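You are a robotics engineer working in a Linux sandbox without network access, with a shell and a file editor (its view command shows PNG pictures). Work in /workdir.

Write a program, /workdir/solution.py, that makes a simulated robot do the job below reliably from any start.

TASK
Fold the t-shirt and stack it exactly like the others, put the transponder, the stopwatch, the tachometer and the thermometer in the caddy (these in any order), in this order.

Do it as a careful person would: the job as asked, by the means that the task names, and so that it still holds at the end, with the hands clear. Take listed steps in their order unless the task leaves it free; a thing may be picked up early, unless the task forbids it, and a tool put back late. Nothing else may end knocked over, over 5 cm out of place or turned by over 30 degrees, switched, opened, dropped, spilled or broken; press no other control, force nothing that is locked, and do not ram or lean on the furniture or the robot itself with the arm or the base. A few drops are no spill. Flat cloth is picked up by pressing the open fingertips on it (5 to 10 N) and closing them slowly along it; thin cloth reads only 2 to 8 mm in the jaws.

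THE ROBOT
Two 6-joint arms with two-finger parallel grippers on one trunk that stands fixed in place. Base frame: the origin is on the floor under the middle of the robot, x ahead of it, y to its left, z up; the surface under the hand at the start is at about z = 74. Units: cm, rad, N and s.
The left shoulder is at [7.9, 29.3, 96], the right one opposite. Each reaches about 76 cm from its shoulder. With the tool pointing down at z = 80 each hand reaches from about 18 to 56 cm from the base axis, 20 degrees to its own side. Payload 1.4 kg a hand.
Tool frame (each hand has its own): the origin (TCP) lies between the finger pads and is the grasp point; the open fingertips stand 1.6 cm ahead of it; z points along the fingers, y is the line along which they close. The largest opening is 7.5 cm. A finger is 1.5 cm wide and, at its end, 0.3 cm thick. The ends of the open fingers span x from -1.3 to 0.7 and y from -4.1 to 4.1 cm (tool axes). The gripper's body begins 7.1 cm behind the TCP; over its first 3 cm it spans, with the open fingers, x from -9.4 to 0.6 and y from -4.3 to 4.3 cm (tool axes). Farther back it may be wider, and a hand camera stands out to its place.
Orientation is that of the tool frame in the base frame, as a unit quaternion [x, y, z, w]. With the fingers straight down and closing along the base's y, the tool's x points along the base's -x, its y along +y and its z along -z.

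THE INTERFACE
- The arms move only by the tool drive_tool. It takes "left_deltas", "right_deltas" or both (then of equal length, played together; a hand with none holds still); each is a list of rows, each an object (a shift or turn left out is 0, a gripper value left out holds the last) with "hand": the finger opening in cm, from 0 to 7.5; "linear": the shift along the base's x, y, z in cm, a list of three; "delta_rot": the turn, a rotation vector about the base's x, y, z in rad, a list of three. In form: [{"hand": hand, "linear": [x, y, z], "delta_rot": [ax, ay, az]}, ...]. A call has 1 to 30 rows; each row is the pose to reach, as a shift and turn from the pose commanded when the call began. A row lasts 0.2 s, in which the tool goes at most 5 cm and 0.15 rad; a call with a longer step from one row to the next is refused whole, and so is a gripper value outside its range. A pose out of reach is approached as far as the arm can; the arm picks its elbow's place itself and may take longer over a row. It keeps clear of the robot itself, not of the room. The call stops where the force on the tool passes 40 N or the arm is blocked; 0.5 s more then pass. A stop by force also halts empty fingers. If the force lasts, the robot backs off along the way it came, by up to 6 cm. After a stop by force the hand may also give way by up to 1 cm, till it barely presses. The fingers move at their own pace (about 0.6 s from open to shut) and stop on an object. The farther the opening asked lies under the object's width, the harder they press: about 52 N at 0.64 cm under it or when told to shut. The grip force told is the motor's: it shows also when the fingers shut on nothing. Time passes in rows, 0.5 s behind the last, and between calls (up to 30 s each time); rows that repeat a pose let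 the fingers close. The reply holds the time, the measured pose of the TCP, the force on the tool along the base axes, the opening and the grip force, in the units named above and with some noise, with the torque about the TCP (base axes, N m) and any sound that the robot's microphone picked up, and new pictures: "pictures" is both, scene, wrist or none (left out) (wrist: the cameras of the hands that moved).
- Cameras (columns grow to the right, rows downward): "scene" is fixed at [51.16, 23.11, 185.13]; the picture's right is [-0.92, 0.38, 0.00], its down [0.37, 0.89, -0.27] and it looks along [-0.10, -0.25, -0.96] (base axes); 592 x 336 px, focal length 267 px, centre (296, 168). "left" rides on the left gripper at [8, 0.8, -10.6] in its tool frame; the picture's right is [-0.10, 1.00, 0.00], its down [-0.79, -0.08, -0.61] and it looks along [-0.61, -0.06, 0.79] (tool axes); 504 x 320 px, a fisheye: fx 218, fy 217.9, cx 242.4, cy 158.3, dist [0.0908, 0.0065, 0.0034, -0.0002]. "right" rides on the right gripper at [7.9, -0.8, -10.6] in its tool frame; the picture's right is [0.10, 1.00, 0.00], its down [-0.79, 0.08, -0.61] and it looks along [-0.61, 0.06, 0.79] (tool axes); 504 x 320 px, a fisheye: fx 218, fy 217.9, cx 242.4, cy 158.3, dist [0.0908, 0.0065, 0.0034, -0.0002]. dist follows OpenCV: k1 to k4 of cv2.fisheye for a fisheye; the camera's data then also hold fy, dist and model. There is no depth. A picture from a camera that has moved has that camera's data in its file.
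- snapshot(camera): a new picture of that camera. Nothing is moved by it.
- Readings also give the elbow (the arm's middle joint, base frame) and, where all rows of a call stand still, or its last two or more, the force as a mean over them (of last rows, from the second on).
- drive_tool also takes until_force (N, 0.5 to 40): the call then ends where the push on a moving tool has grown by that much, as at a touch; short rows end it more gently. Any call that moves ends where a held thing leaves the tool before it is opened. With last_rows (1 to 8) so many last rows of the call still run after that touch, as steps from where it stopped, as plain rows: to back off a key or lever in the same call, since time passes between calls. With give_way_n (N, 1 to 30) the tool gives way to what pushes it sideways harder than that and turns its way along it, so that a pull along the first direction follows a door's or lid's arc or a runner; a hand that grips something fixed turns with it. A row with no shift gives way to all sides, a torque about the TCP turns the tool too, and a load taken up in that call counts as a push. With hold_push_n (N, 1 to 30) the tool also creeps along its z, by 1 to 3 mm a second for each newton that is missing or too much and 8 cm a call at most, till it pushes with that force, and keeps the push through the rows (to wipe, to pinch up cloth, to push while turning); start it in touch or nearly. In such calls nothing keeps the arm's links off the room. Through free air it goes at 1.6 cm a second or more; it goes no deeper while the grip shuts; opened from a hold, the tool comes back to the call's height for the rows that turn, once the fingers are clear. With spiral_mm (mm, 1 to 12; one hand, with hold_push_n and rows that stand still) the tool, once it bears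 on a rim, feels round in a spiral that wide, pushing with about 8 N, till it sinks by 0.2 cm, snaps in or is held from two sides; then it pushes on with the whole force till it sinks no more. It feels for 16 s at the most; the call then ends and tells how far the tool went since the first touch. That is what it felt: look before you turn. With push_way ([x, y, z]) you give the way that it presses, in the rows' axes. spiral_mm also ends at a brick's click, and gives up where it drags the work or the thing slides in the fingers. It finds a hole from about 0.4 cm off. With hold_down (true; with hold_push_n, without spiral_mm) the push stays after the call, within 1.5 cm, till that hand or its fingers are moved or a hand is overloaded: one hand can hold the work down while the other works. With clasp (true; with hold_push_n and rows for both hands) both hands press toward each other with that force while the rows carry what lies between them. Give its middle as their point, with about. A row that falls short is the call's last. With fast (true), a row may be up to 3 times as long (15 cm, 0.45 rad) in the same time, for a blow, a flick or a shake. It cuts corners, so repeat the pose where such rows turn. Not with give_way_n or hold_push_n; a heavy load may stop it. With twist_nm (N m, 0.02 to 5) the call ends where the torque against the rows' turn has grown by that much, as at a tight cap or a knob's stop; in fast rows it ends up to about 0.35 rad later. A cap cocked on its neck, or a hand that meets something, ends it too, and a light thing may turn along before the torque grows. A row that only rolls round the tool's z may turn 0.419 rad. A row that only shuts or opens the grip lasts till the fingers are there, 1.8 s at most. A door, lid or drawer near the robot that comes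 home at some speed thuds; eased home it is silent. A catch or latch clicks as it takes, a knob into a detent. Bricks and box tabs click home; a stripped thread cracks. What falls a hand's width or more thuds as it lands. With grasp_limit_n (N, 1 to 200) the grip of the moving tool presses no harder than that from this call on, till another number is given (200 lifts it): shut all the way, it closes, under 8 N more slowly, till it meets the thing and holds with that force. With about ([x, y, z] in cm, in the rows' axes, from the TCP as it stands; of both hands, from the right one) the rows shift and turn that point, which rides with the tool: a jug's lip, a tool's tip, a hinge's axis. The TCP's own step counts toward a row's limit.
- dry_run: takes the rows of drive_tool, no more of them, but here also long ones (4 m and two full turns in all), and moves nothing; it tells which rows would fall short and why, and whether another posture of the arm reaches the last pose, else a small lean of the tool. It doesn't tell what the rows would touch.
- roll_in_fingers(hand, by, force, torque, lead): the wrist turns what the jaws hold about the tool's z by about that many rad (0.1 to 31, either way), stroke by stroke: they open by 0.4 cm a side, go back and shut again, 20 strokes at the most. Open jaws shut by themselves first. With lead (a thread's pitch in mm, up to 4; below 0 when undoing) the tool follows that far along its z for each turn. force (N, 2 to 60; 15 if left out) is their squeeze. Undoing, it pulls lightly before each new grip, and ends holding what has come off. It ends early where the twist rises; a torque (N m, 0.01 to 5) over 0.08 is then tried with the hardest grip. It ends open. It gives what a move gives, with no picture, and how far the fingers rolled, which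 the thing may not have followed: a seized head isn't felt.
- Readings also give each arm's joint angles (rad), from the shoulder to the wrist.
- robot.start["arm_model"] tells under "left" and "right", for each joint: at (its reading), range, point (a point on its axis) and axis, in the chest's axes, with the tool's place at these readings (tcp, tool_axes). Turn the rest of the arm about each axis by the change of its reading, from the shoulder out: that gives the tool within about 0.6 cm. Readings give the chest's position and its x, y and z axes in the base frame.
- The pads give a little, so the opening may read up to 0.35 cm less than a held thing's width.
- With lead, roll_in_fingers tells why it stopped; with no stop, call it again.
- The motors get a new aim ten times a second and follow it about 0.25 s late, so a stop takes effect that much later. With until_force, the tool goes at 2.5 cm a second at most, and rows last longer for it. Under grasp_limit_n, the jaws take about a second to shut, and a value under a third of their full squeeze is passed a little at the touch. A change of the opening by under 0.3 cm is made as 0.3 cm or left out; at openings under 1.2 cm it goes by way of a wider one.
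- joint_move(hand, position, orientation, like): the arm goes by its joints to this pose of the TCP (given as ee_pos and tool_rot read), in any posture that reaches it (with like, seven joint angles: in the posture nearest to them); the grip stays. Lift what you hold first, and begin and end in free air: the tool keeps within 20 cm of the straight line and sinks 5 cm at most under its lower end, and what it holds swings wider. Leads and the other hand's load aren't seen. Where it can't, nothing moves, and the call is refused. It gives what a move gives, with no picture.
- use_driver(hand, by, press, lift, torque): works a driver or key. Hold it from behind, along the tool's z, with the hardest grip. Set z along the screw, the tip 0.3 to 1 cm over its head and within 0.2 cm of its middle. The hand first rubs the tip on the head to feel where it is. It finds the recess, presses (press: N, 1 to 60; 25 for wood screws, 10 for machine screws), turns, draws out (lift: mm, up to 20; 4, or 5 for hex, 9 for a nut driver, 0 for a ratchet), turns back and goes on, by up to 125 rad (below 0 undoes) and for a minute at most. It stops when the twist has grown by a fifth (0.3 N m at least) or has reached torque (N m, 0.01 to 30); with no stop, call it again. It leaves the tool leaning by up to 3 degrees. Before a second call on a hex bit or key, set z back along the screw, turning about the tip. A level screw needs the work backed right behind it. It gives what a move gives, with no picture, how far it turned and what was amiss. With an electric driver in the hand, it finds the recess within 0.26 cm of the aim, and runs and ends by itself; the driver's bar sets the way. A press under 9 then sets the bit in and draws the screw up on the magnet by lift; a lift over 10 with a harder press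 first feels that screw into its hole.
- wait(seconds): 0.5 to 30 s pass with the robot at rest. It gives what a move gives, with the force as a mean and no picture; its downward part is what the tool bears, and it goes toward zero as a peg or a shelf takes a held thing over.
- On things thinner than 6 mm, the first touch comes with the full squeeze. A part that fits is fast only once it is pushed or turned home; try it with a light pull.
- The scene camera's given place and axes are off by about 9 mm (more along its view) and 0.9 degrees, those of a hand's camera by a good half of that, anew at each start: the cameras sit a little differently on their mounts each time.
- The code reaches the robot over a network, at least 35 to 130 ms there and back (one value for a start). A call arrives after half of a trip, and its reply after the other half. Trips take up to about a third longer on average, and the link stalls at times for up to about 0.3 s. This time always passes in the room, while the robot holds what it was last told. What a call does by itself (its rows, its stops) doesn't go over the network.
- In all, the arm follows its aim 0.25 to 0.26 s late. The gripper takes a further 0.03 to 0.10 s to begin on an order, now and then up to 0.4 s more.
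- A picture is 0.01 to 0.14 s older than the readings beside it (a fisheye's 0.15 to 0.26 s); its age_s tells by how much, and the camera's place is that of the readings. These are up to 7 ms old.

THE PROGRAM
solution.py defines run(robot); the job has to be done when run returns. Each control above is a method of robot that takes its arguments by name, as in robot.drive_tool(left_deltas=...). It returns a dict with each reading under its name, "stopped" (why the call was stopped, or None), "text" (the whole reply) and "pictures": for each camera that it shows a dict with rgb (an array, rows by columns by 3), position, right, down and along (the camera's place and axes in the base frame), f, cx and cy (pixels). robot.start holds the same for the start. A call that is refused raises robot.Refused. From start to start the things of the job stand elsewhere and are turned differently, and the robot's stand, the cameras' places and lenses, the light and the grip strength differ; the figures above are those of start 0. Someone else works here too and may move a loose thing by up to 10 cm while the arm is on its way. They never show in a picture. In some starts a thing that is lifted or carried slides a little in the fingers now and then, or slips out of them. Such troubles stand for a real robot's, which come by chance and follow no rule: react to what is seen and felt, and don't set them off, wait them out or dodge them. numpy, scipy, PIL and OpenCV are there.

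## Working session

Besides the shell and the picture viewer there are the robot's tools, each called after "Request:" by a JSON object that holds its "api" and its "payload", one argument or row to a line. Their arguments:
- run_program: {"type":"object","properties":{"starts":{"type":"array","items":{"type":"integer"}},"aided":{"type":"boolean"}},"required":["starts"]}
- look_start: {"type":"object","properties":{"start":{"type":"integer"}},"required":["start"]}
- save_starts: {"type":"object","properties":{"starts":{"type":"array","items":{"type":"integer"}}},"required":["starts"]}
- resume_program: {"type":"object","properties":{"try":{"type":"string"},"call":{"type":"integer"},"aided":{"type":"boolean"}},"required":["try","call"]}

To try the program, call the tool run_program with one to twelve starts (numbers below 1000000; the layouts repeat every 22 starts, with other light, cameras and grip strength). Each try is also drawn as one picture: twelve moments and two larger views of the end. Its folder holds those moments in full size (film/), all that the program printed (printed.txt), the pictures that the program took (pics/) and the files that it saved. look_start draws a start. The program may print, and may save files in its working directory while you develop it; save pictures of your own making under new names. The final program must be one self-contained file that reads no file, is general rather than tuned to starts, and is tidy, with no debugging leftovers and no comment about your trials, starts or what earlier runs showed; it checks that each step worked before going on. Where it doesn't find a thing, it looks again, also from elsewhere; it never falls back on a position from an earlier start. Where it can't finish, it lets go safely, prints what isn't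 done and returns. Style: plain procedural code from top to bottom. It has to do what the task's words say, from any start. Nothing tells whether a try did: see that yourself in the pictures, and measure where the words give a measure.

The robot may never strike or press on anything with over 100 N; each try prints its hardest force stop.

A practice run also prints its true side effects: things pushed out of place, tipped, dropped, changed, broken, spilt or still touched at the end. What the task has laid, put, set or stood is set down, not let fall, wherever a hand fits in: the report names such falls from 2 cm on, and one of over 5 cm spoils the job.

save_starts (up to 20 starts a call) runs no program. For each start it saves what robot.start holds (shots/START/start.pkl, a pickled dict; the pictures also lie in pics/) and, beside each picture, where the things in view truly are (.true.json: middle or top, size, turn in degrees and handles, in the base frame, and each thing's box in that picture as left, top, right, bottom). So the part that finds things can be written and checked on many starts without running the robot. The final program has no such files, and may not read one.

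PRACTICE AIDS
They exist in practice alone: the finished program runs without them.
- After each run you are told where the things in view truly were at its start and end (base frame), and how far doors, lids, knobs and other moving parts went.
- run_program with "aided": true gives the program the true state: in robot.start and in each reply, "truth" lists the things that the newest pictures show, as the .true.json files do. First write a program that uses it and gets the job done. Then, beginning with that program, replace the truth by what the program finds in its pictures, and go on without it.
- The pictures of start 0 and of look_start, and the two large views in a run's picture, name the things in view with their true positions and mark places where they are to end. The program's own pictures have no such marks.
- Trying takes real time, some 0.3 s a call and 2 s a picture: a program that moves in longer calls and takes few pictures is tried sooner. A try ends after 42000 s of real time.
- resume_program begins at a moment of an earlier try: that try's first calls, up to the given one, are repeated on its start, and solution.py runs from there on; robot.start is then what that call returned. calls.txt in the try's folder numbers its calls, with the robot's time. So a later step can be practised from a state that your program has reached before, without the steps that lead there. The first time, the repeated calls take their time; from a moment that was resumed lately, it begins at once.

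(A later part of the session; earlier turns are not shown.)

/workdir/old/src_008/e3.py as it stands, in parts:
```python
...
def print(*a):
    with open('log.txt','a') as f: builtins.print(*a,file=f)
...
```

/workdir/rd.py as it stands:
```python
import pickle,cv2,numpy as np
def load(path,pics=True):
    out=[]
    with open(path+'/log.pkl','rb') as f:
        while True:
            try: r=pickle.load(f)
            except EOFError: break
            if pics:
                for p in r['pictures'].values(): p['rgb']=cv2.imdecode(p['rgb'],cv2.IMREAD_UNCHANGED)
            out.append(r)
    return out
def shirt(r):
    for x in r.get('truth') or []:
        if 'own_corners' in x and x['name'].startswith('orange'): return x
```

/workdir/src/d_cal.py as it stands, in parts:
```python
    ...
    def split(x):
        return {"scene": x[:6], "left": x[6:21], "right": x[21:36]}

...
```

View /workdir/v/s.png

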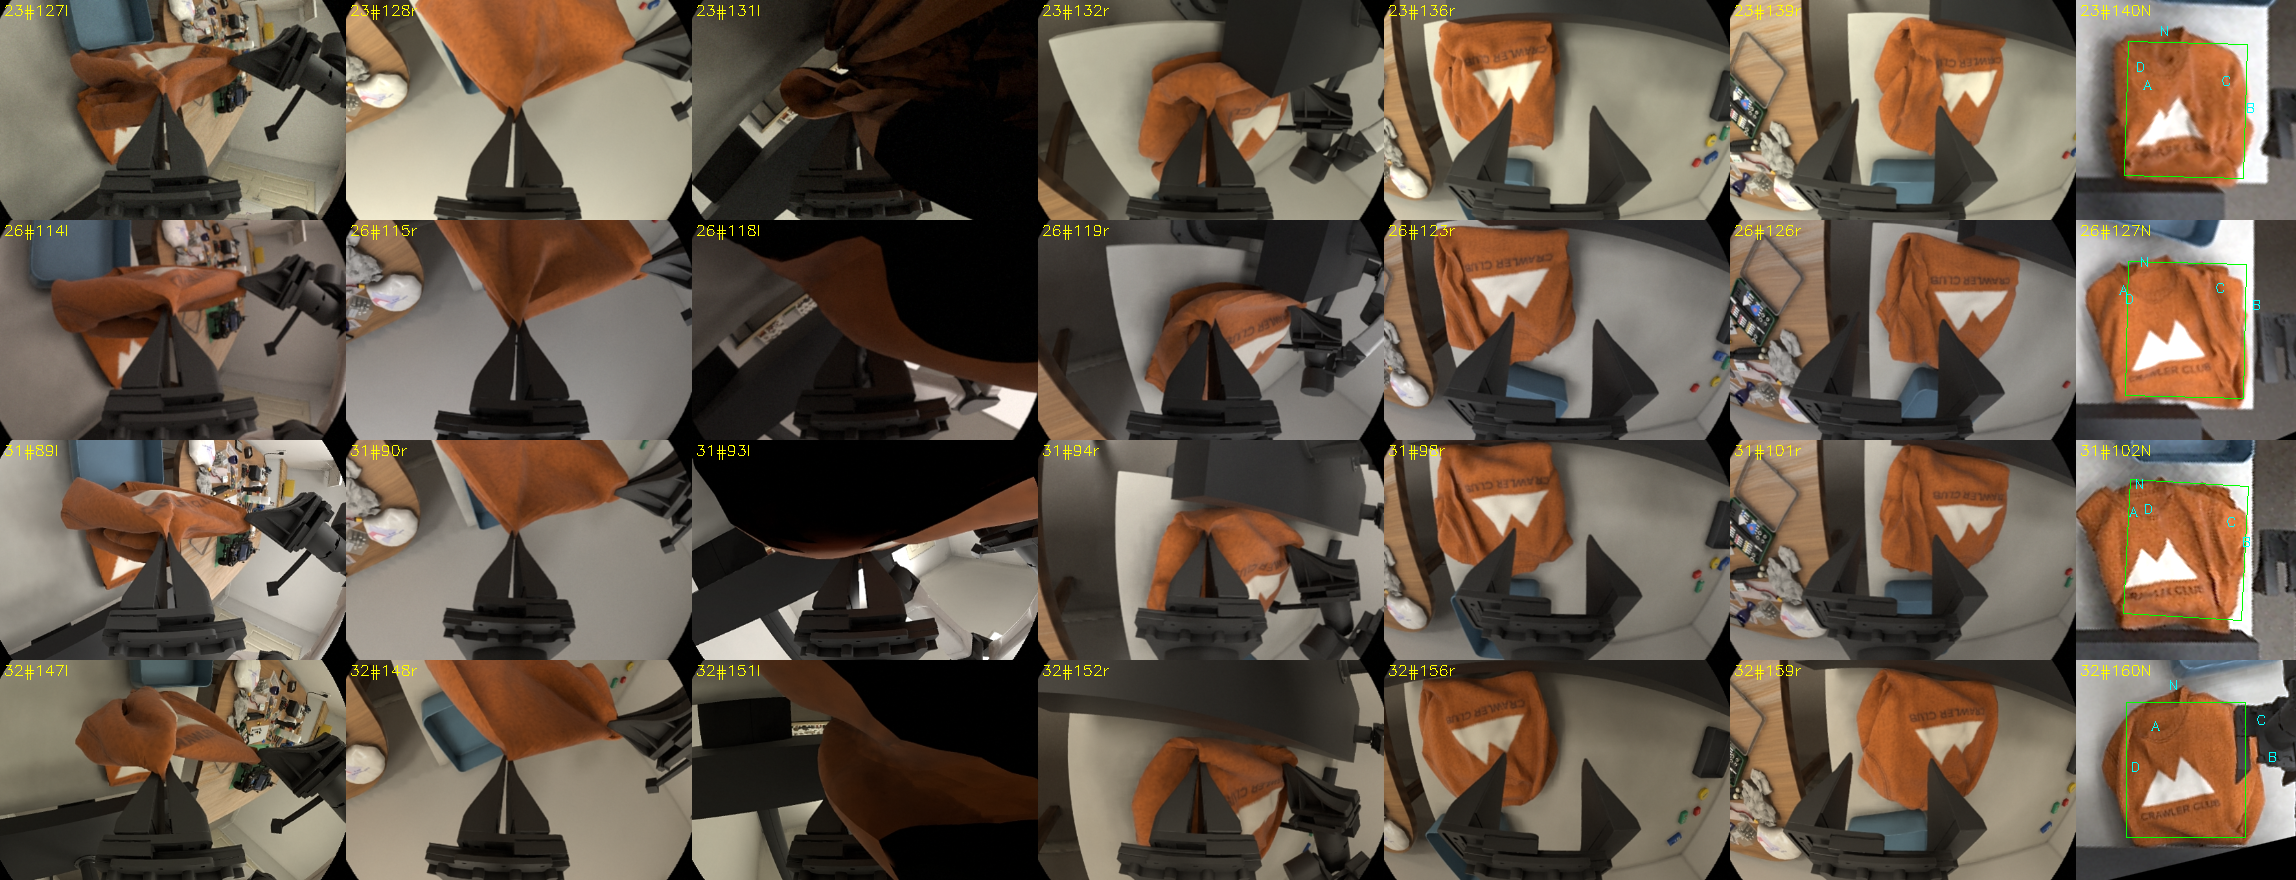

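View /workdir/start0/pics/000_scene.png

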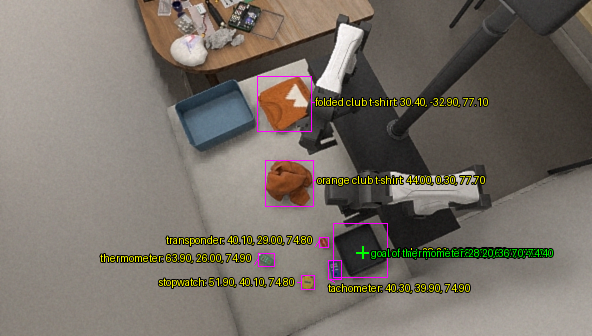

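```bash
cd /workdir && for s in 21 22 23 24 25 26 27 28 29 30 31 32; do echo "== $s"; grep -E "^(RELAY|STRIP|STACK|JUTS|PRINT|END|VARIANT)|look_at_shirt $" runs/019_start$s/log.txt | sed 's/real=//; s/fold_sides\/look_at_shirt//; s/{.*}//' | cut -c1-170 | tr '\n' ' ' | sed 's/#/\n#/g'; echo; done
```

```text
== 21
VARIANT 21 -0.15  
#81 t=None 517   
#88 t=None 1339   
#101 t=None 2416   RELAY guess  3.1 False 
#108 t=None 3055   RELAY top  3.1 False 
#115 t=None 3783   RELAY top  3.1 False 
#125 t=None 5372   RELAY side  3.2 False 
#133 t=None 6124   RELAY fold  3.2 False 
#143 t=None 6727   STRIP [15.7 15.4 14.4 14.7 15.  15.4 16. ] [15.4 15.3 15.1 14.8 14.4 15.8 16. ] neck 0.14 [-3.3 -1.3] v [ 2.3  3.1 47.7] umax 16.0 white 60.5625 axis -2.7 0.114 RELAY fold  0.1 False 
#151 t=None 6962   RELAY side  3.2 False 
#158 t=None 7670   RELAY fold  0.1 False 
#165 t=None 8015   RELAY fold  0.1 False 
#177 t=None 8589   STRIP [10.  10.8 10.9 11.2 11.4 11.4 11.4] [12.4 11.6  9.6  8.9  9.2 12.  13.1] neck 0.21 [-3.5 -1. ] v [-0.6  2.4 47.2] umax 13.1 white 0.0 axis 2.7 0.062 RELAY side  3.2 True 
#182 t=None 8696   
== 22
VARIANT 0 0.15  
#51 t=None 409   
#58 t=None 1368   
#80 t=None 3676   RELAY guess  3.1 False 
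#87 t=None 4469   
#100 t=None 5510   RELAY guess  3.1 False 
#107 t=None 6206   RELAY side  3.3 False 
#114 t=None 6978   RELAY side  3.3 True 
#121 t=None 7725   RELAY side  3.3 True 
#128 t=None 8458   
== 23
VARIANT 1 -0.15  
#53 t=None 376   
#66 t=None 2129   RELAY guess  3.1 False 
#73 t=None 2932   RELAY top  3.1 False 
#80 t=None 3729   RELAY side  3.2 False 
#87 t=None 4359   RELAY fold  0.1 False 
#97 t=None 4963   STRIP [ 9.3  9.7 10.  10.2 10.2 10.1  9.7] [12.3  9.9  8.1  7.5  8.2 10.6 12.4] neck 0.07 [-0.5 -0.1] v [-0.4  1.  47.6] umax 12.5 white 0.0 axis 0.8 -0.005 RELAY side  3.2 True 
#104 t=None 5624   RELAY side  3.2 True 
#111 t=None 6215   RELAY fold  0.1 False 
#121 t=None 6854   STRIP [ 9.   9.6  9.9 10.3 10.4 10.3 10.1] [11.8 10.   8.8  7.8  8.2 10.5 12.7] neck 0.14 [-1.6 -0.6] v [-0.6  0.7 47.7] umax 12.7 white 58.625 axis 0.9 0.003 STACK cost 0.64 JUTS [2.5 2.6 2. ] PRINT [1.9 3.9] 3.0 END False A[ 32.5 -32.2  78.3] B[ 28.3 -50.7  75.7] C[ 33.3 -46.3  78.3] D[ 35.8 -30.8  79. ] N[ 42.3 -35.   76.9] top 82.9 open 0.34 [[40.8, -27.9, 78.3], [16.5, -28.2,  
#154 t=None 9242   RELAY guess  3.1 False 
#161 t=None 9693   
== 24
VARIANT 2 0.15  
#40 t=None 255   
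#62 t=None 2588   RELAY top  3.1 True 
#69 t=None 3357   RELAY side  3.1 False 
#76 t=None 4224   RELAY side  3.1 True 
#83 t=None 4843   RELAY side  3.1 True 
#90 t=None 5448   RELAY side  3.1 False 
#97 t=None 6081   RELAY top  3.1 True 
#104 t=None 6869   RELAY guess  3.1 False 
#111 t=None 7793   RELAY side  3.1 True 
#118 t=None 8408   
== 25
VARIANT 3 -0.15  
#52 t=None 493   
#74 t=None 3335   RELAY guess  3.1 False 
#81 t=None 4064   RELAY side  3.4 True 
#88 t=None 4724   RELAY fold  0.2 False 
#98 t=None 5432   STRIP [ 7.8  9.6 10.6 11.  10.9 10.7 10.7] [10.4  9.9  8.9  8.6  9.1 11.3 12.7] neck 0.12 [-1.4 -0.5] v [ 0.9  2.1 47.4] umax 12.7 white 56.9375 axis -0.2 0.034 STACK cost 0.96 JUTS [5.9 3.2 1.6] END False A[ 36.5 -22.6  78.3] B[ 29.1 -43.3  78.1] C[ 36.6 -38.   78.2] D[ 32.3 -22.6  76.1] N[ 43.3 -31.   77.1] top 82.6 open 0.41 [[39.7, -45.0, 77.7], [37.1, -15.9,  
#131 t=None 8655   
== 26
VARIANT 4 0.15  
#54 t=None 436   
#67 t=None 2035   RELAY guess  3.1 False 
#74 t=None 2711   RELAY fold  3.4 False 
#84 t=None 3390   STRIP [14.8 13.   9.8  8.8  9.6 11.2 12.6] [12.  12.1 11.8 11.6 11.1 10.8 10.4] neck 0.08 [ 0.5 -1. ] v [-0.6  1.  47.3] umax 14.8 white 60.4375 axis -1.1 0.03 RELAY side  3.4 True 
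#91 t=None 4136   RELAY side  3.4 True 
#98 t=None 4818   RELAY fold  0.2 False 
#108 t=None 5479   STRIP [ 9.9 10.3 10.8 11.  11.1 11.  10.7] [12.2 10.   9.9  9.7  9.9 10.9 12.4] neck 0.08 [-1.  -0.4] v [ 0.2  1.  47.1] umax 12.4 white 57.6875 axis -0.5 0.021 STACK cost 0.78 JUTS [5.6 2.9 0.5] PRINT [1.1 3.7] 3.0 END False A[ 36.4 -30.9  77.8] B[ 33.7 -55.   76.5] C[ 36.8 -48.4  78.7] D[ 34.7 -31.8  79.7] N[ 41.5 -34.6  78.3] top 82.2 open 0.37 [[41.8, -31.6, 76.5], [17.1, -30.1,  
#150 t=None 8526   RELAY side  3.4 True 
#158 t=None 9087   
== 27
VARIANT 5 -0.15  
#53 t=None 367   
#66 t=None 2027   RELAY side  3.2 True 
#73 t=None 3051   RELAY side  3.2 True 
#80 t=None 3663   RELAY side  3.2 True 
#87 t=None 4329   RELAY side  3.2 False 
#94 t=None 4913   RELAY fold  3.2 False 
#104 t=None 5470   STRIP [14.6 10.7  8.7  8.7 10.  11.6 12.3] [10.2 11.2 11.7 11.5 11.3 10.8 10. ] neck 0.25 [-2.9 -0.8] v [ 1.4  1.5 47.6] umax 14.6 white 49.625 axis -0.1 -0.018 RELAY side  3.2 True 
#111 t=None 6149   RELAY side  3.2 True 
#118 t=None 6935   RELAY fold  3.2 False 
#128 t=None 7572   STRIP [14.9 12.2 10.9 10.4 11.7 13.4 13.5] [11.7 12.3 12.7 12.9 12.7 12.1 11.5] neck 0.14 [ 2.4 -0.4] v [ 1.2  1.5 47.4] umax 14.9 white 0.0 axis -0.3 -0.048 RELAY side  3.2 True 
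#135 t=None 8261   
== 28
VARIANT 6 0.15  
#58 t=None 403   
#66 t=None 1070   
#79 t=None 2297   RELAY guess  3.1 False 
#86 t=None 3054   RELAY side  3.2 True 
#94 t=None 3398   RELAY side  3.2 True 
#101 t=None 3722   RELAY side  3.2 True 
#109 t=None 4081   RELAY side  3.2 True 
#118 t=None 4524   RELAY side  3.2 True 
#125 t=None 5146   RELAY side  3.2 True 
#134 t=None 5852   RELAY fold  0.1 False 
#145 t=None 6405   STRIP [ 8.1  8.7  9.5  9.8  9.5 10.   9.8] [11.1  9.7  8.2  6.9  7.9 10.1 12. ] neck 0.34 [-2.  -0.7] v [-1.5  1.2 47.3] umax 12.0 white 0.0 axis 0.6 0.154 RELAY side  3.2 True 
#155 t=None 7383   RELAY side  3.2 True 
#163 t=None 8210   
== 29
VARIANT 7 -0.15  
#54 t=None 444   
#76 t=None 3128   RELAY top  3.1 True 
#83 t=None 3931   RELAY side  3.3 False 
#90 t=None 4534   RELAY side  3.3 False 
#97 t=None 5425   RELAY side  3.3 True 
#104 t=None 5986   RELAY fold  0.1 False 
#114 t=None 6576   STRIP [ 9.5 10.2 10.7 11.1 11.2 11.3 11. ] [12.1 10.4  9.5  8.7  9.5 11.  13.2] neck 0.16 [-1.6 -0.3] v [-0.   1.3 47.4] umax 13.2 white 61.5625 axis -1.2 0.059 RELAY side  3.3 False 
#121 t=None 7294   RELAY fold  0.1 False 
#131 t=None 8040   STRIP [10.2 10.7 10.9 11.  11.  11.  10.6] [12.6 10.9  9.9  8.8  8.9 11.1 13.1] neck 0.1 [-1.5 -0.3] v [-0.2  0.6 47.5] umax 13.1 white 60.25 axis 0.3 0.009 RELAY side  3.3 False 
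#138 t=None 8651   
== 30
VARIANT 8 0.15  
#77 t=None 538   
#90 t=None 2108   RELAY top  3.1 True 
#97 t=None 2776   RELAY side  3.3 False 
#104 t=None 3464   RELAY side  3.3 True 
#111 t=None 4102   RELAY fold  3.3 False 
#121 t=None 4773   STRIP [14.3 13.  12.1 11.4 11.5 14.6 15.6] [12.1 12.8 13.6 13.6 13.7 13.3 13.1] neck 0.1 [2.5 0.3] v [-0.5  0.3 47.4] umax 15.6 white 48.375 axis 3.5 -0.119 RELAY side  3.3 False 
#128 t=None 5445   RELAY fold  3.3 False 
#138 t=None 6047   STRIP [11.7 11.3 11.5 11.  10.6 14.9 15.4] [ 8.4 11.  12.1 12.9 13.2 13.5 13.5] neck 0.06 [ 1.3 -1.8] v [-0.3  2.  48. ] umax 15.6 white 55.75 axis 0.1 -0.004 RELAY side  3.3 False 
#145 t=None 6693   RELAY side  3.3 True 
#154 t=None 7436   RELAY side  3.3 True 
#163 t=None 8348   
== 31
VARIANT 9 -0.15  
#39 t=None 272   
#52 t=None 1792   RELAY top  3.1 True 
#59 t=None 2593   RELAY side  3.1 False 
#66 t=None 3453   RELAY side  3.1 True 
#73 t=None 4052   RELAY fold  0.0 False 
#83 t=None 4663   STRIP [ 9.5 10.  10.1 10.2 10.1 10.   9.6] [11.5 10.6  8.9  8.1  8.2 10.2 12. ] neck 0.23 [-0.6 -0.3] v [-0.2  1.1 48.2] umax 12.0 white 51.5 axis 2.5 -0.036 STACK cost 0.39 JUTS [6.7 1.2 0. ] PRINT [1.1 5.1] 1.9 END False A[ 37.1 -22.7  78.2] B[ 31.7 -43.1  78.2] C[ 35.4 -40.3  78.2] D[ 37.7 -25.2  78.2] N[ 42.3 -23.6  77.8] top 82.3 open 0.37 [[37.9, -44.4, 78.3], [39.1, -16.7,  
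#116 t=None 7313   RELAY guess  3.1 False 
#123 t=None 8267   
== 32
VARIANT 10 0.15  
#75 t=None 570   
#88 t=None 2075   RELAY top  3.1 False 
#96 t=None 3113   RELAY side  3.3 False 
#103 t=None 3851   RELAY side  3.3 True 
#110 t=None 4395   RELAY side  3.3 True 
#117 t=None 5005   RELAY side  3.3 True 
#124 t=None 5570   RELAY side  3.3 False 
#131 t=None 6175   RELAY fold  3.3 False 
#141 t=None 6753   STRIP [12.1 11.5 10.8  9.2  9.7 12.7 12.5] [10.5 11.  11.4 11.6 11.5 11.3 11.1] neck 0.1 [-0.2  0.3] v [ 0.3  1.2 48.2] umax 12.8 white 56.1875 axis -1.1 0.036 STACK cost 4.4 JUTS [3.7 4.5 3.4] END False A[ 37.1 -14.5  78.5] B[ 31.4 -35.7  74.4] C[ 38.2 -33.6  74.1] D[ 29.6 -10.8  77.9] N[ 44.6 -17.6  77.2] top 81.9 open 0.41 [[42.0, -11.8, 78.0], [16.7, -11.8,  
#183 t=None 9390   RELAY guess  3.1 False 
#190 t=None 9925   
```

```bash
cd /workdir && python view6.py 019 6 5 23:111,121 25:88,98 26:74,84,98,108 31:73,83 32:131,141 27:94,104 29:104,114
```

```text
(no output)
```

View /workdir/v/s.png

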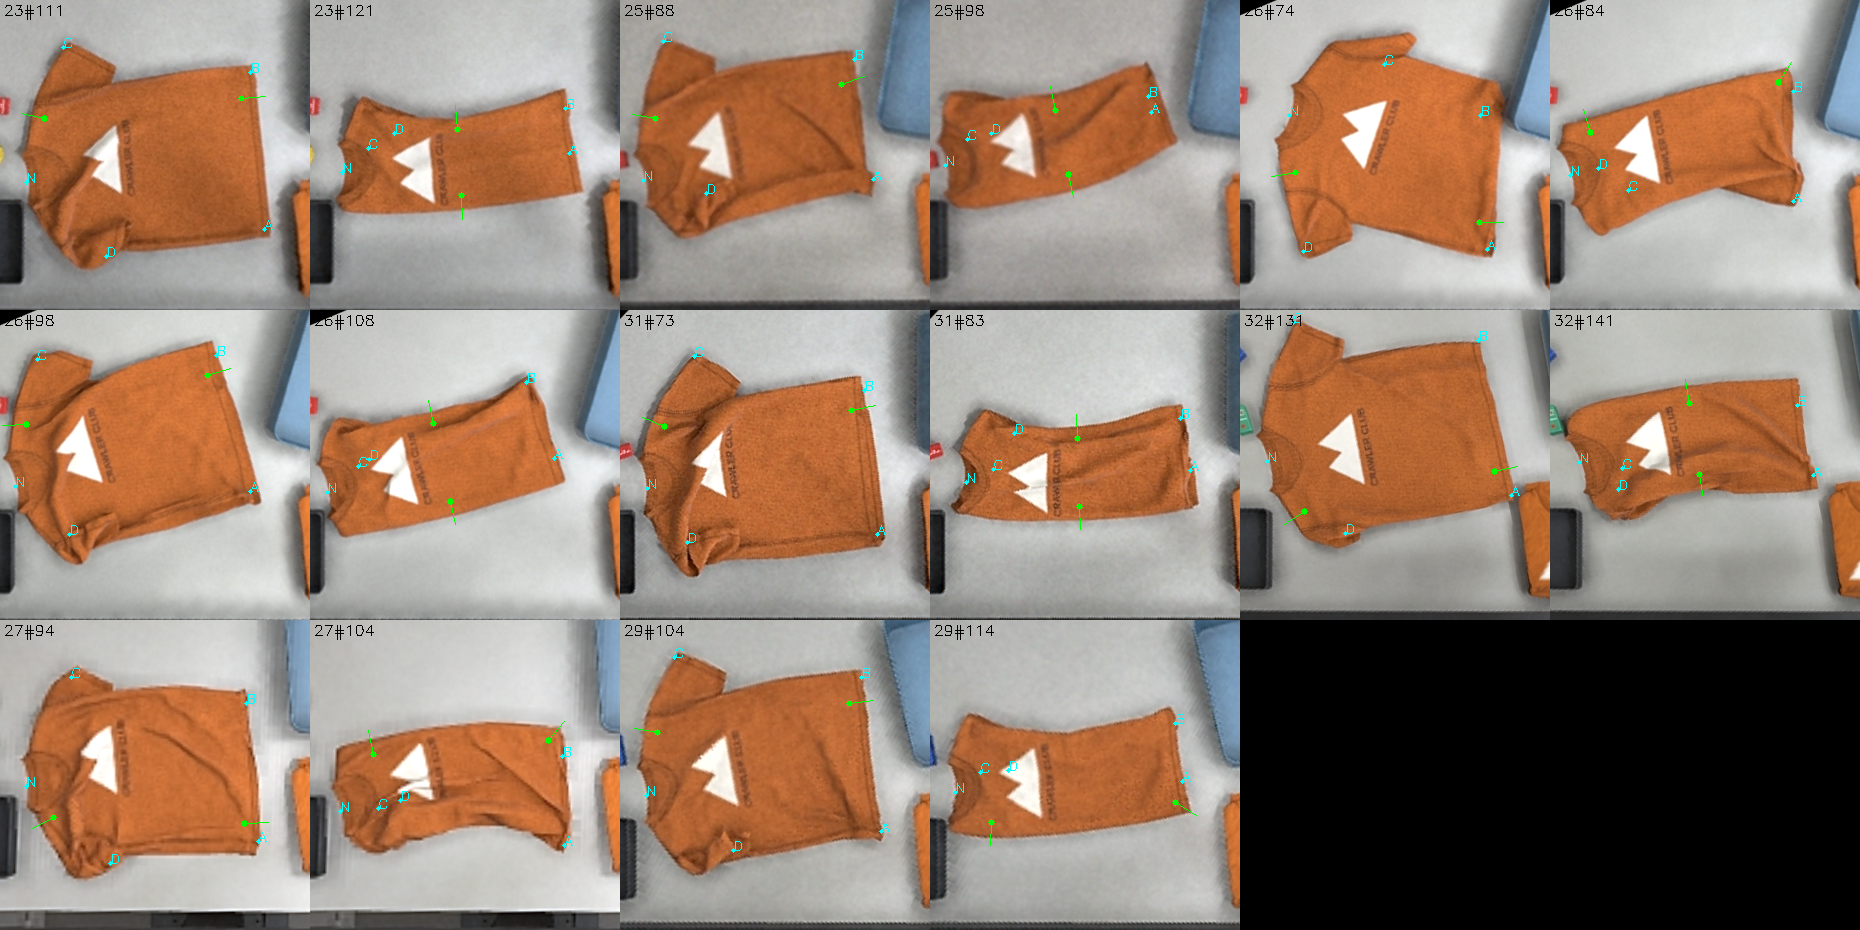

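```bash
cd /workdir && grep -h -E "^(END|LANDED.*\{.*\{|PEEK)" runs/019_start{23,25,26,31,32}/log.txt | cut -c1-330; cat view5.py | head -20; python view5.py 019 4 480 23:127l,128r,132r,139r 31:89l,90r,94r,101r; ls runs/019_start31 runs/019_start31/film
```

```text
PEEK A[ 46.2 -22.5  74.2] B[ 56.4 -22.4  74.9] C[45.9 15.5 75.6] D[50.  13.4 74.5] N[42.5 22.2 74.9] top 78.5 open 0.5
PEEK A[ 45.3 -23.6  74.2] B[ 54.7 -22.7  76. ] C[46.4 16.6 75. ] D[49.4 11.4 74.5] N[41.8 21.6 74.2] top 78.4 open 0.51
PEEK A[ 34.9 -31.4  81.4] B[ 38.4 -49.8  87.7] C[ 40.1 -45.6  86.1] D[ 39.2 -30.8  84.5] N[ 47.8 -36.9  81.2] top 107.6 open 0.19
PEEK A[ 32.5 -32.2  78.3] B[ 28.4 -50.7  75.9] C[ 33.3 -46.3  78.3] D[ 35.7 -30.7  79. ] N[ 42.2 -35.   77.1] top 83.1 open 0.34
LANDED {'left': array([ 0.1,  0.1, -0. ]), 'right': array([ 0.1,  0. , -0. ])} {'left': -8.773794108306591, 'right': 6.615783962775346} True
END False A[ 32.5 -32.2  78.3] B[ 28.3 -50.7  75.7] C[ 33.3 -46.3  78.3] D[ 35.8 -30.8  79. ] N[ 42.3 -35.   76.9] top 82.9 open 0.34 [[40.8, -27.9, 78.3], [16.5, -28.2, 79.0], [16.6, -48.7, 80.0], [38.9, -49.4, 78.5]] [([28.9, -39.5, 77.1], -89.0), ([28.7, -40.3, 75.0], -92.0)]
PEEK A[53.6 -7.5 74.2] B[57.  -6.8 74.2] C[48.2 29.4 74.4] D[49.4 24.5 74.1] N[43.2 33.8 74.2] top 78.2 open 0.51
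PEEK A[ 36.4 -22.   83.1] B[ 39.  -42.4  89.2] C[ 41.3 -37.8  85.4] D[ 39.4 -20.1  88.9] N[ 46.1 -32.2  80. ] top 107.9 open 0.17
PEEK A[ 36.5 -22.7  78.3] B[ 29.1 -43.3  78.1] C[ 36.5 -37.9  78.3] D[ 32.3 -22.6  76.2] N[ 43.1 -30.9  77.4] top 83.6 open 0.39
LANDED {'left': array([ 0. , -0.1,  0.2]), 'right': array([ 0.4,  0.1, -0.4])} {'left': -9.549058128166156, 'right': 6.251278038623137} True
END False A[ 36.5 -22.6  78.3] B[ 29.1 -43.3  78.1] C[ 36.6 -38.   78.2] D[ 32.3 -22.6  76.1] N[ 43.3 -31.   77.1] top 82.6 open 0.41 [[39.7, -45.0, 77.7], [37.1, -15.9, 74.6], [17.3, -22.0, 78.4], [17.4, -43.8, 78.5]] [([29.9, -33.0, 77.1], -89.0), ([29.8, -33.7, 75.0], -91.0)]
PEEK A[ 36.  -22.5  75.2] B[ 57.6 -22.3  74.5] C[37.9 10.9 74.1] D[42.4 16.9 74.7] N[40.9 22.5 74.4] top 78.8 open 0.57
PEEK A[ 46.3 -22.4  74.2] B[ 61.4 -16.5  75.7] C[44.7 16.8 74.1] D[46.2 14.6 74.1] N[40.5 22.8 75.6] top 79.2 open 0.53
PEEK A[ 39.7 -32.4  80.6] B[ 38.1 -56.3  87.3] C[ 40.6 -50.1  85.9] D[ 42.4 -34.7  85.7] N[ 47.4 -36.4  82.8] top 107.3 open 0.17
PEEK A[ 36.4 -30.9  77.9] B[ 33.7 -55.   76.5] C[ 36.8 -48.4  78.8] D[ 34.7 -31.8  79.7] N[ 41.6 -34.6  78.3] top 83.2 open 0.36
LANDED {'left': array([ 0.9, -0.8,  1.1]), 'right': array([0. , 0.1, 0.1])} {'left': -10.09127855794322, 'right': 8.763251396270068} True
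END False A[ 36.4 -30.9  77.8] B[ 33.7 -55.   76.5] C[ 36.8 -48.4  78.7] D[ 34.7 -31.8  79.7] N[ 41.5 -34.6  78.3] top 82.2 open 0.37 [[41.8, -31.6, 76.5], [17.1, -30.1, 80.1], [16.6, -52.3, 81.4], [39.2, -52.7, 80.7]] [([30.1, -42.8, 77.1], -89.0)]
PEEK A[ 43.9 -15.1  74.2] B[ 54.5 -13.1  75.5] C[44.3 24.3 74.7] D[51.2 20.2 74.1] N[42.  30.  74.5] top 78.3 open 0.49
PEEK A[ 40.5 -24.2  81.8] B[ 39.3 -44.2  86.9] C[ 39.9 -40.6  85.7] D[ 43.5 -27.4  83.4] N[ 47.1 -25.8  82.7] top 107.0 open 0.17
PEEK A[ 37.  -22.7  78.2] B[ 31.7 -43.   78.2] C[ 35.3 -40.3  78.3] D[ 37.7 -25.2  78.3] N[ 42.3 -23.6  77.8] top 83.9 open 0.36
LANDED {'left': array([ 0.5, -0.3,  0.6]), 'right': array([ 0.1,  0. , -0.1])} {'left': -8.926210243479074, 'right': 7.685492654532862} True
END False A[ 37.1 -22.7  78.2] B[ 31.7 -43.1  78.2] C[ 35.4 -40.3  78.2] D[ 37.7 -25.2  78.2] N[ 42.3 -23.6  77.8] top 82.3 open 0.37 [[37.9, -44.4, 78.3], [39.1, -16.7, 74.9], [16.9, -21.1, 79.4], [16.3, -41.1, 79.8]] [([31.1, -33.0, 77.1], -91.0)]
PEEK A[42.8 -8.  75.3] B[57.  -4.5 74.1] C[44.3 30.5 74.3] D[40.2 31.3 74.2] N[45.6 38.8 75.1] top 78.4 open 0.55
PEEK A[ 38.6 -13.   82.2] B[ 40.2 -34.5  87.1] C[ 41.4 -31.2  82. ] D[ 39.7 -11.7  92.1] N[ 46.4 -16.9  83.5] top 108.5 open 0.17
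PEEK A[ 37.1 -14.5  78.5] B[ 31.4 -35.7  74.4] C[ 38.2 -33.6  74.1] D[ 29.6 -10.8  78. ] N[ 44.6 -17.6  77.4] top 82.9 open 0.4
LANDED {'left': array([ 0.1, -0.3,  0.1]), 'right': array([ 0.3,  0.1, -0.2])} {'left': -7.2597823999411775, 'right': 9.74007061602755} True
END False A[ 37.1 -14.5  78.5] B[ 31.4 -35.7  74.4] C[ 38.2 -33.6  74.1] D[ 29.6 -10.8  77.9] N[ 44.6 -17.6  77.2] top 81.9 open 0.41 [[42.0, -11.8, 78.0], [16.7, -11.8, 80.5], [17.2, -32.3, 79.9], [38.4, -36.4, 74.5]] []
from rd import *
import sys
# view5.py run cols width start:n+cam ...   (cam l r s)
ims=[];L={};W=int(sys.argv[3])
for a in sys.argv[4:]:
    s,b=a.split(':'); log=L.get(s) or L.setdefault(s,load(f'runs/{sys.argv[1]}_start{s}'))
    for x in b.split(','):
        p=log[int(x[:-1])]['pictures'].get(dict(l='left',r='right',s='scene')[x[-1]])
        if p is None: print('none',s,x); continue
        im=cv2.resize(p['rgb'][:,:,::-1],(W,int(W*.635))); cv2.putText(im,f"{s}:{x}",(3,15),0,0.5,(0,255,255)); ims.append(im)
c=int(sys.argv[2]); ims+=[0*ims[0]]*(-len(ims)%c)
cv2.imwrite('v/s.png',np.vstack([np.hstack(ims[i:i+c]) for i in range(0,len(ims),c)]))
runs/019_start31:
calls.txt
film
film.png
log.pkl
log.txt
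pics
printed.txt
solution.py

runs/019_start31/film:
00_0s.png
01_33s.png
02_59s.png
03_94s.png
04_130s.png
05_179s.png
06_238s.png
07_301s.png
08_349s.png
09_396s.png
10_432s.png
11_460s.png
```

View /workdir/v/s.png

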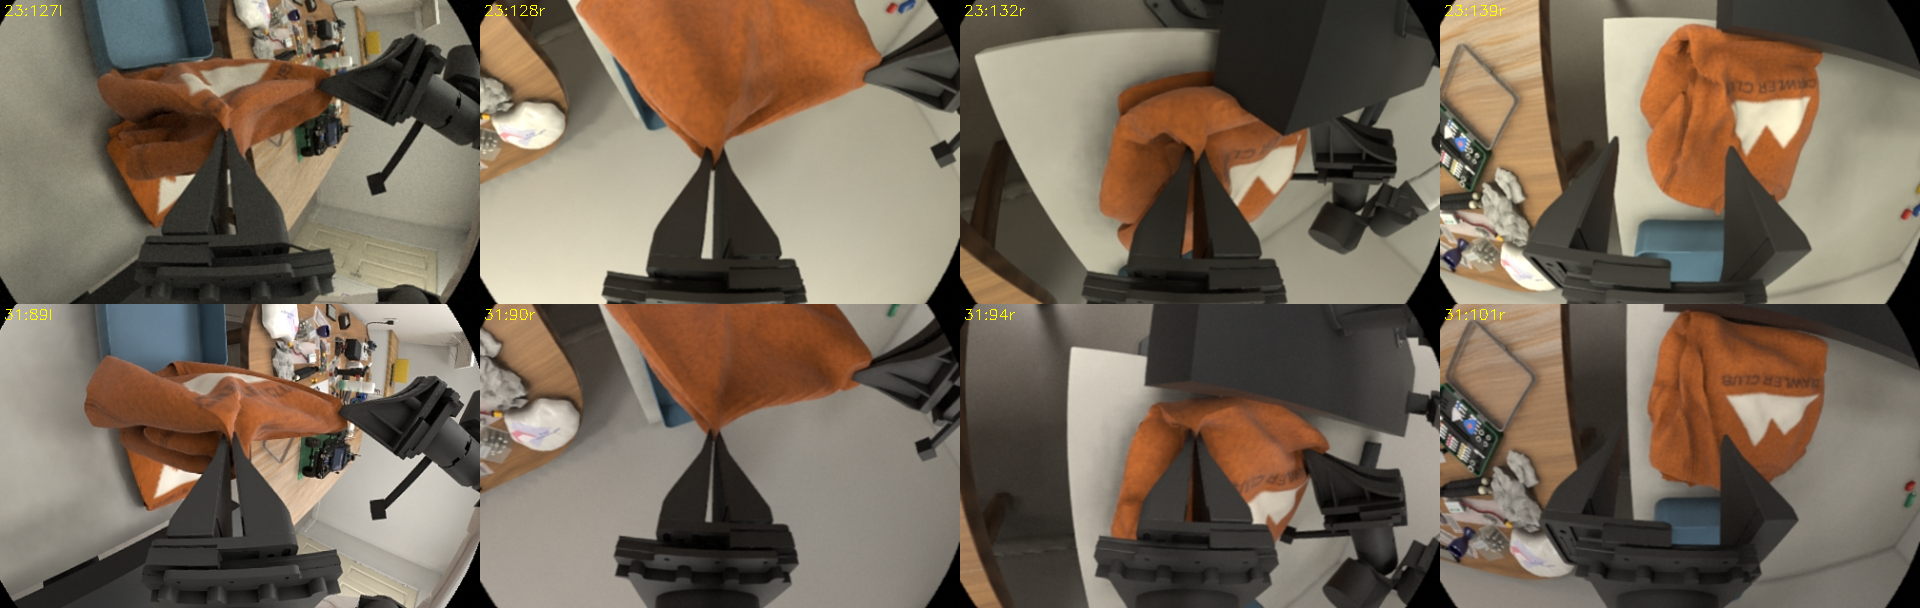

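```bash
cd /workdir && cat > q1.py <<'E'
import re,glob,numpy as np,sys
for run in sys.argv[1:]:
 for f in sorted(glob.glob(f'runs/{run}_start*/log.txt')):
  t=open(f).read()
  for m in re.finditer(r"^RELAY (\S+) \{'left': array\(\[(.*?)\]\), 'right': array\(\[(.*?)\]\)\}.*\nPINCH \{'left': \(array\(\[(.*?)\]\).*'right': \(array\(\[(.*?)\]\).*\n((?:#.*\n|DRY.*\n|PEEK.*\n)*)(LANDED.*)?",t,re.M):
    a,b,c,d=[np.array(eval(m.group(i))) for i in (2,3,4,5)]
    L=m.group(7); e=[np.array(eval(x)) for x in re.findall(r'array\((\[.*?\])\)',L)] if L else None
    u=(a-b)/np.linalg.norm(a-b); g=re.findall(r' g([\d.]+)/',[l for l in m.group(6).split('\n') if 'glide' in l or 'pinch' in l][-1])
    print(f[5:-8],m.group(1),'span %.1f apart %.1f'%(np.linalg.norm(a-b),np.linalg.norm(c-d)), e and 'pulled in %.1f %.1f'%(-e[0][:2]@u,e[1][:2]@u), g, 'SLIP' if 'left the tool' in m.group(6) else '')
E
python q1.py 019 | grep -v "guess" | grep -v None; grep -c "left the tool" runs/01[789]*/log.txt | grep -v ":0"
```

```text
019_start21 top span 41.6 apart 38.6 pulled in -0.5 0.0 ['0.28', '0.16'] 
019_start21 side span 35.2 apart 34.5 pulled in 0.6 0.4 ['0.42', '0.24'] 
019_start21 fold span 38.6 apart 35.7 pulled in 0.1 0.5 ['0.18', '0.32'] 
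019_start21 side span 37.0 apart 34.7 pulled in 0.1 -0.5 ['0.28', '0.18'] 
019_start21 fold span 38.4 apart 36.9 pulled in -0.0 0.5 ['0.22', '0.22'] 
019_start22 side span 34.0 apart 31.0 pulled in 0.3 0.2 ['0.33', '0.23'] 
019_start22 side span 35.4 apart 34.1 pulled in 0.1 0.2 ['0.3', '0.28'] 
019_start22 side span 37.2 apart 37.3 pulled in 0.7 0.4 ['0.28', '0.19'] 
019_start23 top span 33.6 apart 23.0 pulled in 2.9 1.6 ['0.29', '0.23'] 
019_start23 side span 34.0 apart 34.1 pulled in 0.3 -0.1 ['0.25', '0.17'] 
019_start23 fold span 39.0 apart 39.0 pulled in -0.0 0.3 ['0.23', '0.27'] 
019_start23 side span 38.5 apart 36.6 pulled in 0.2 0.1 ['0.34', '0.32'] 
019_start23 side span 37.5 apart 37.5 pulled in 0.4 0.1 ['0.23', '0.19'] 
019_start23 fold span 39.4 apart 39.5 pulled in -0.0 0.2 ['0.23', '0.36'] 
019_start24 top span 21.7 apart 21.1 pulled in 0.6 0.2 ['0.29', '0.26'] 
019_start24 side span 34.0 apart 33.1 pulled in 0.5 0.3 ['0.44', '0.26'] 
019_start24 side span 30.7 apart 30.1 pulled in 0.1 0.0 ['0.22', '0.2'] 
019_start24 side span 35.1 apart 34.2 pulled in 0.1 0.1 ['0.22', '0.18'] 
019_start24 side span 30.3 apart 30.1 pulled in 0.3 -0.1 ['0.22', '0.24'] 
019_start24 top span 21.9 apart 21.5 pulled in 0.1 -0.1 ['0.33', '0.29'] 
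019_start24 side span 36.1 apart 33.3 pulled in 0.3 0.2 ['0.22', '0.33'] 
019_start25 side span 36.5 apart 36.5 pulled in 0.2 -0.1 ['0.22', '0.22'] 
019_start25 fold span 39.0 apart 37.8 pulled in 0.1 0.1 ['0.29', '0.18'] 
019_start26 fold span 38.9 apart 38.2 pulled in 0.1 -0.1 ['0.19', '0.31'] 
019_start26 side span 39.2 apart 38.9 pulled in 0.6 0.3 ['0.34', '0.28'] 
019_start26 side span 36.7 apart 36.1 pulled in 0.4 0.0 ['0.22', '0.15'] 
019_start26 fold span 38.9 apart 37.5 pulled in 0.1 0.2 ['0.22', '0.25'] 
019_start26 side span 28.9 apart 25.9 pulled in 0.4 0.2 ['0.4', '0.19'] 
019_start27 side span 32.0 apart 32.0 pulled in 0.6 0.1 ['0.34', '0.2'] 
019_start27 side span 31.6 apart 30.7 pulled in 0.2 -0.0 ['0.23', '0.16'] 
019_start27 side span 29.9 apart 29.1 pulled in 0.4 -0.2 ['0.22', '0.26'] 
019_start27 side span 34.3 apart 31.4 pulled in 0.2 -0.1 ['0.21', '0.26'] 
019_start27 fold span 38.9 apart 38.2 pulled in 0.1 -0.1 ['0.26', '0.23'] 
019_start27 side span 37.4 apart 35.2 pulled in 0.8 -0.1 ['0.33', '0.27'] 
019_start27 side span 36.7 apart 34.1 pulled in 0.3 0.1 ['0.27', '0.19'] 
019_start27 fold span 38.9 apart 38.1 pulled in 0.1 0.1 ['0.24', '0.26'] 
019_start27 side span 39.0 apart 36.5 pulled in 0.4 0.1 ['0.31', '0.23'] 
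019_start28 side span 35.5 apart 35.4 pulled in 0.5 -0.2 ['0.18', '0.22'] 
019_start28 side span 35.7 apart 35.0 pulled in 0.9 0.4 ['0.3', '0.26'] 
019_start28 fold span 39.3 apart 39.3 pulled in -0.3 -0.0 ['0.18', '0.24'] 
019_start28 side span 38.5 apart 35.5 pulled in 0.2 0.6 ['0.34', '0.3'] 
019_start28 side span 34.4 apart 34.1 pulled in 0.3 -0.0 ['0.16', '0.2'] 
019_start29 top span 22.0 apart 21.5 pulled in 0.1 0.1 ['0.21', '0.17'] 
019_start29 side span 36.7 apart 34.8 pulled in 0.2 -0.0 ['0.32', '0.21'] 
019_start29 side span 37.2 apart 37.2 pulled in 0.7 0.3 ['0.24', '0.24'] 
019_start29 fold span 39.2 apart 38.8 pulled in 0.0 0.0 ['0.24', '0.21'] 
019_start29 side span 37.5 apart 37.0 pulled in 0.2 -0.1 ['0.35', '0.21'] 
019_start29 fold span 39.2 apart 39.2 pulled in -0.0 0.2 ['0.24', '0.24'] 
019_start29 side span 38.4 apart 37.8 pulled in 0.2 -0.0 ['0.32', '0.28'] 
019_start30 top span 23.1 apart 22.4 pulled in 0.3 0.1 ['0.19', '0.21'] 
019_start30 side span 35.3 apart 33.5 pulled in 0.1 -0.1 ['0.27', '0.23'] 
019_start30 side span 36.9 apart 35.2 pulled in 0.4 0.0 ['0.21', '0.19'] 
019_start30 fold span 39.0 apart 38.5 pulled in -0.2 0.1 ['0.23', '0.23'] 
019_start30 side span 37.2 apart 35.2 pulled in -0.0 -0.2 ['0.25', '0.32'] 
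019_start30 fold span 39.3 apart 38.9 pulled in 0.1 -0.1 ['0.23', '0.29'] 
019_start30 side span 37.2 apart 34.2 pulled in 0.1 -0.3 ['0.34', '0.27'] 
019_start30 side span 34.5 apart 32.9 pulled in -0.0 -0.1 ['0.19', '0.23'] 
019_start30 side span 35.5 apart 32.5 pulled in 0.3 -0.1 ['0.19', '0.23'] 
019_start31 top span 22.3 apart 21.4 pulled in 0.4 0.3 ['0.24', '0.26'] 
019_start31 side span 35.8 apart 35.8 pulled in 0.2 0.1 ['0.28', '0.17'] 
019_start31 side span 36.9 apart 36.3 pulled in 0.4 0.3 ['0.24', '0.25'] 
019_start31 fold span 39.0 apart 37.5 pulled in 0.1 0.2 ['0.23', '0.28'] 
019_start32 top span 37.4 apart 35.9 pulled in 0.1 0.4 ['0.24', '0.18'] 
019_start32 side span 35.4 apart 34.3 pulled in 0.1 0.1 ['0.33', '0.18'] 
019_start32 side span 35.6 apart 34.8 pulled in 0.1 0.1 ['0.36', '0.21'] 
019_start32 fold span 39.0 apart 38.7 pulled in -0.1 0.2 ['0.24', '0.24'] 
runs/018_start10/log.txt:1
runs/018_start13/log.txt:2
runs/018_start16/log.txt:1
runs/018_start20/log.txt:1
runs/019_start21/log.txt:1
runs/019_start32/log.txt:1
```

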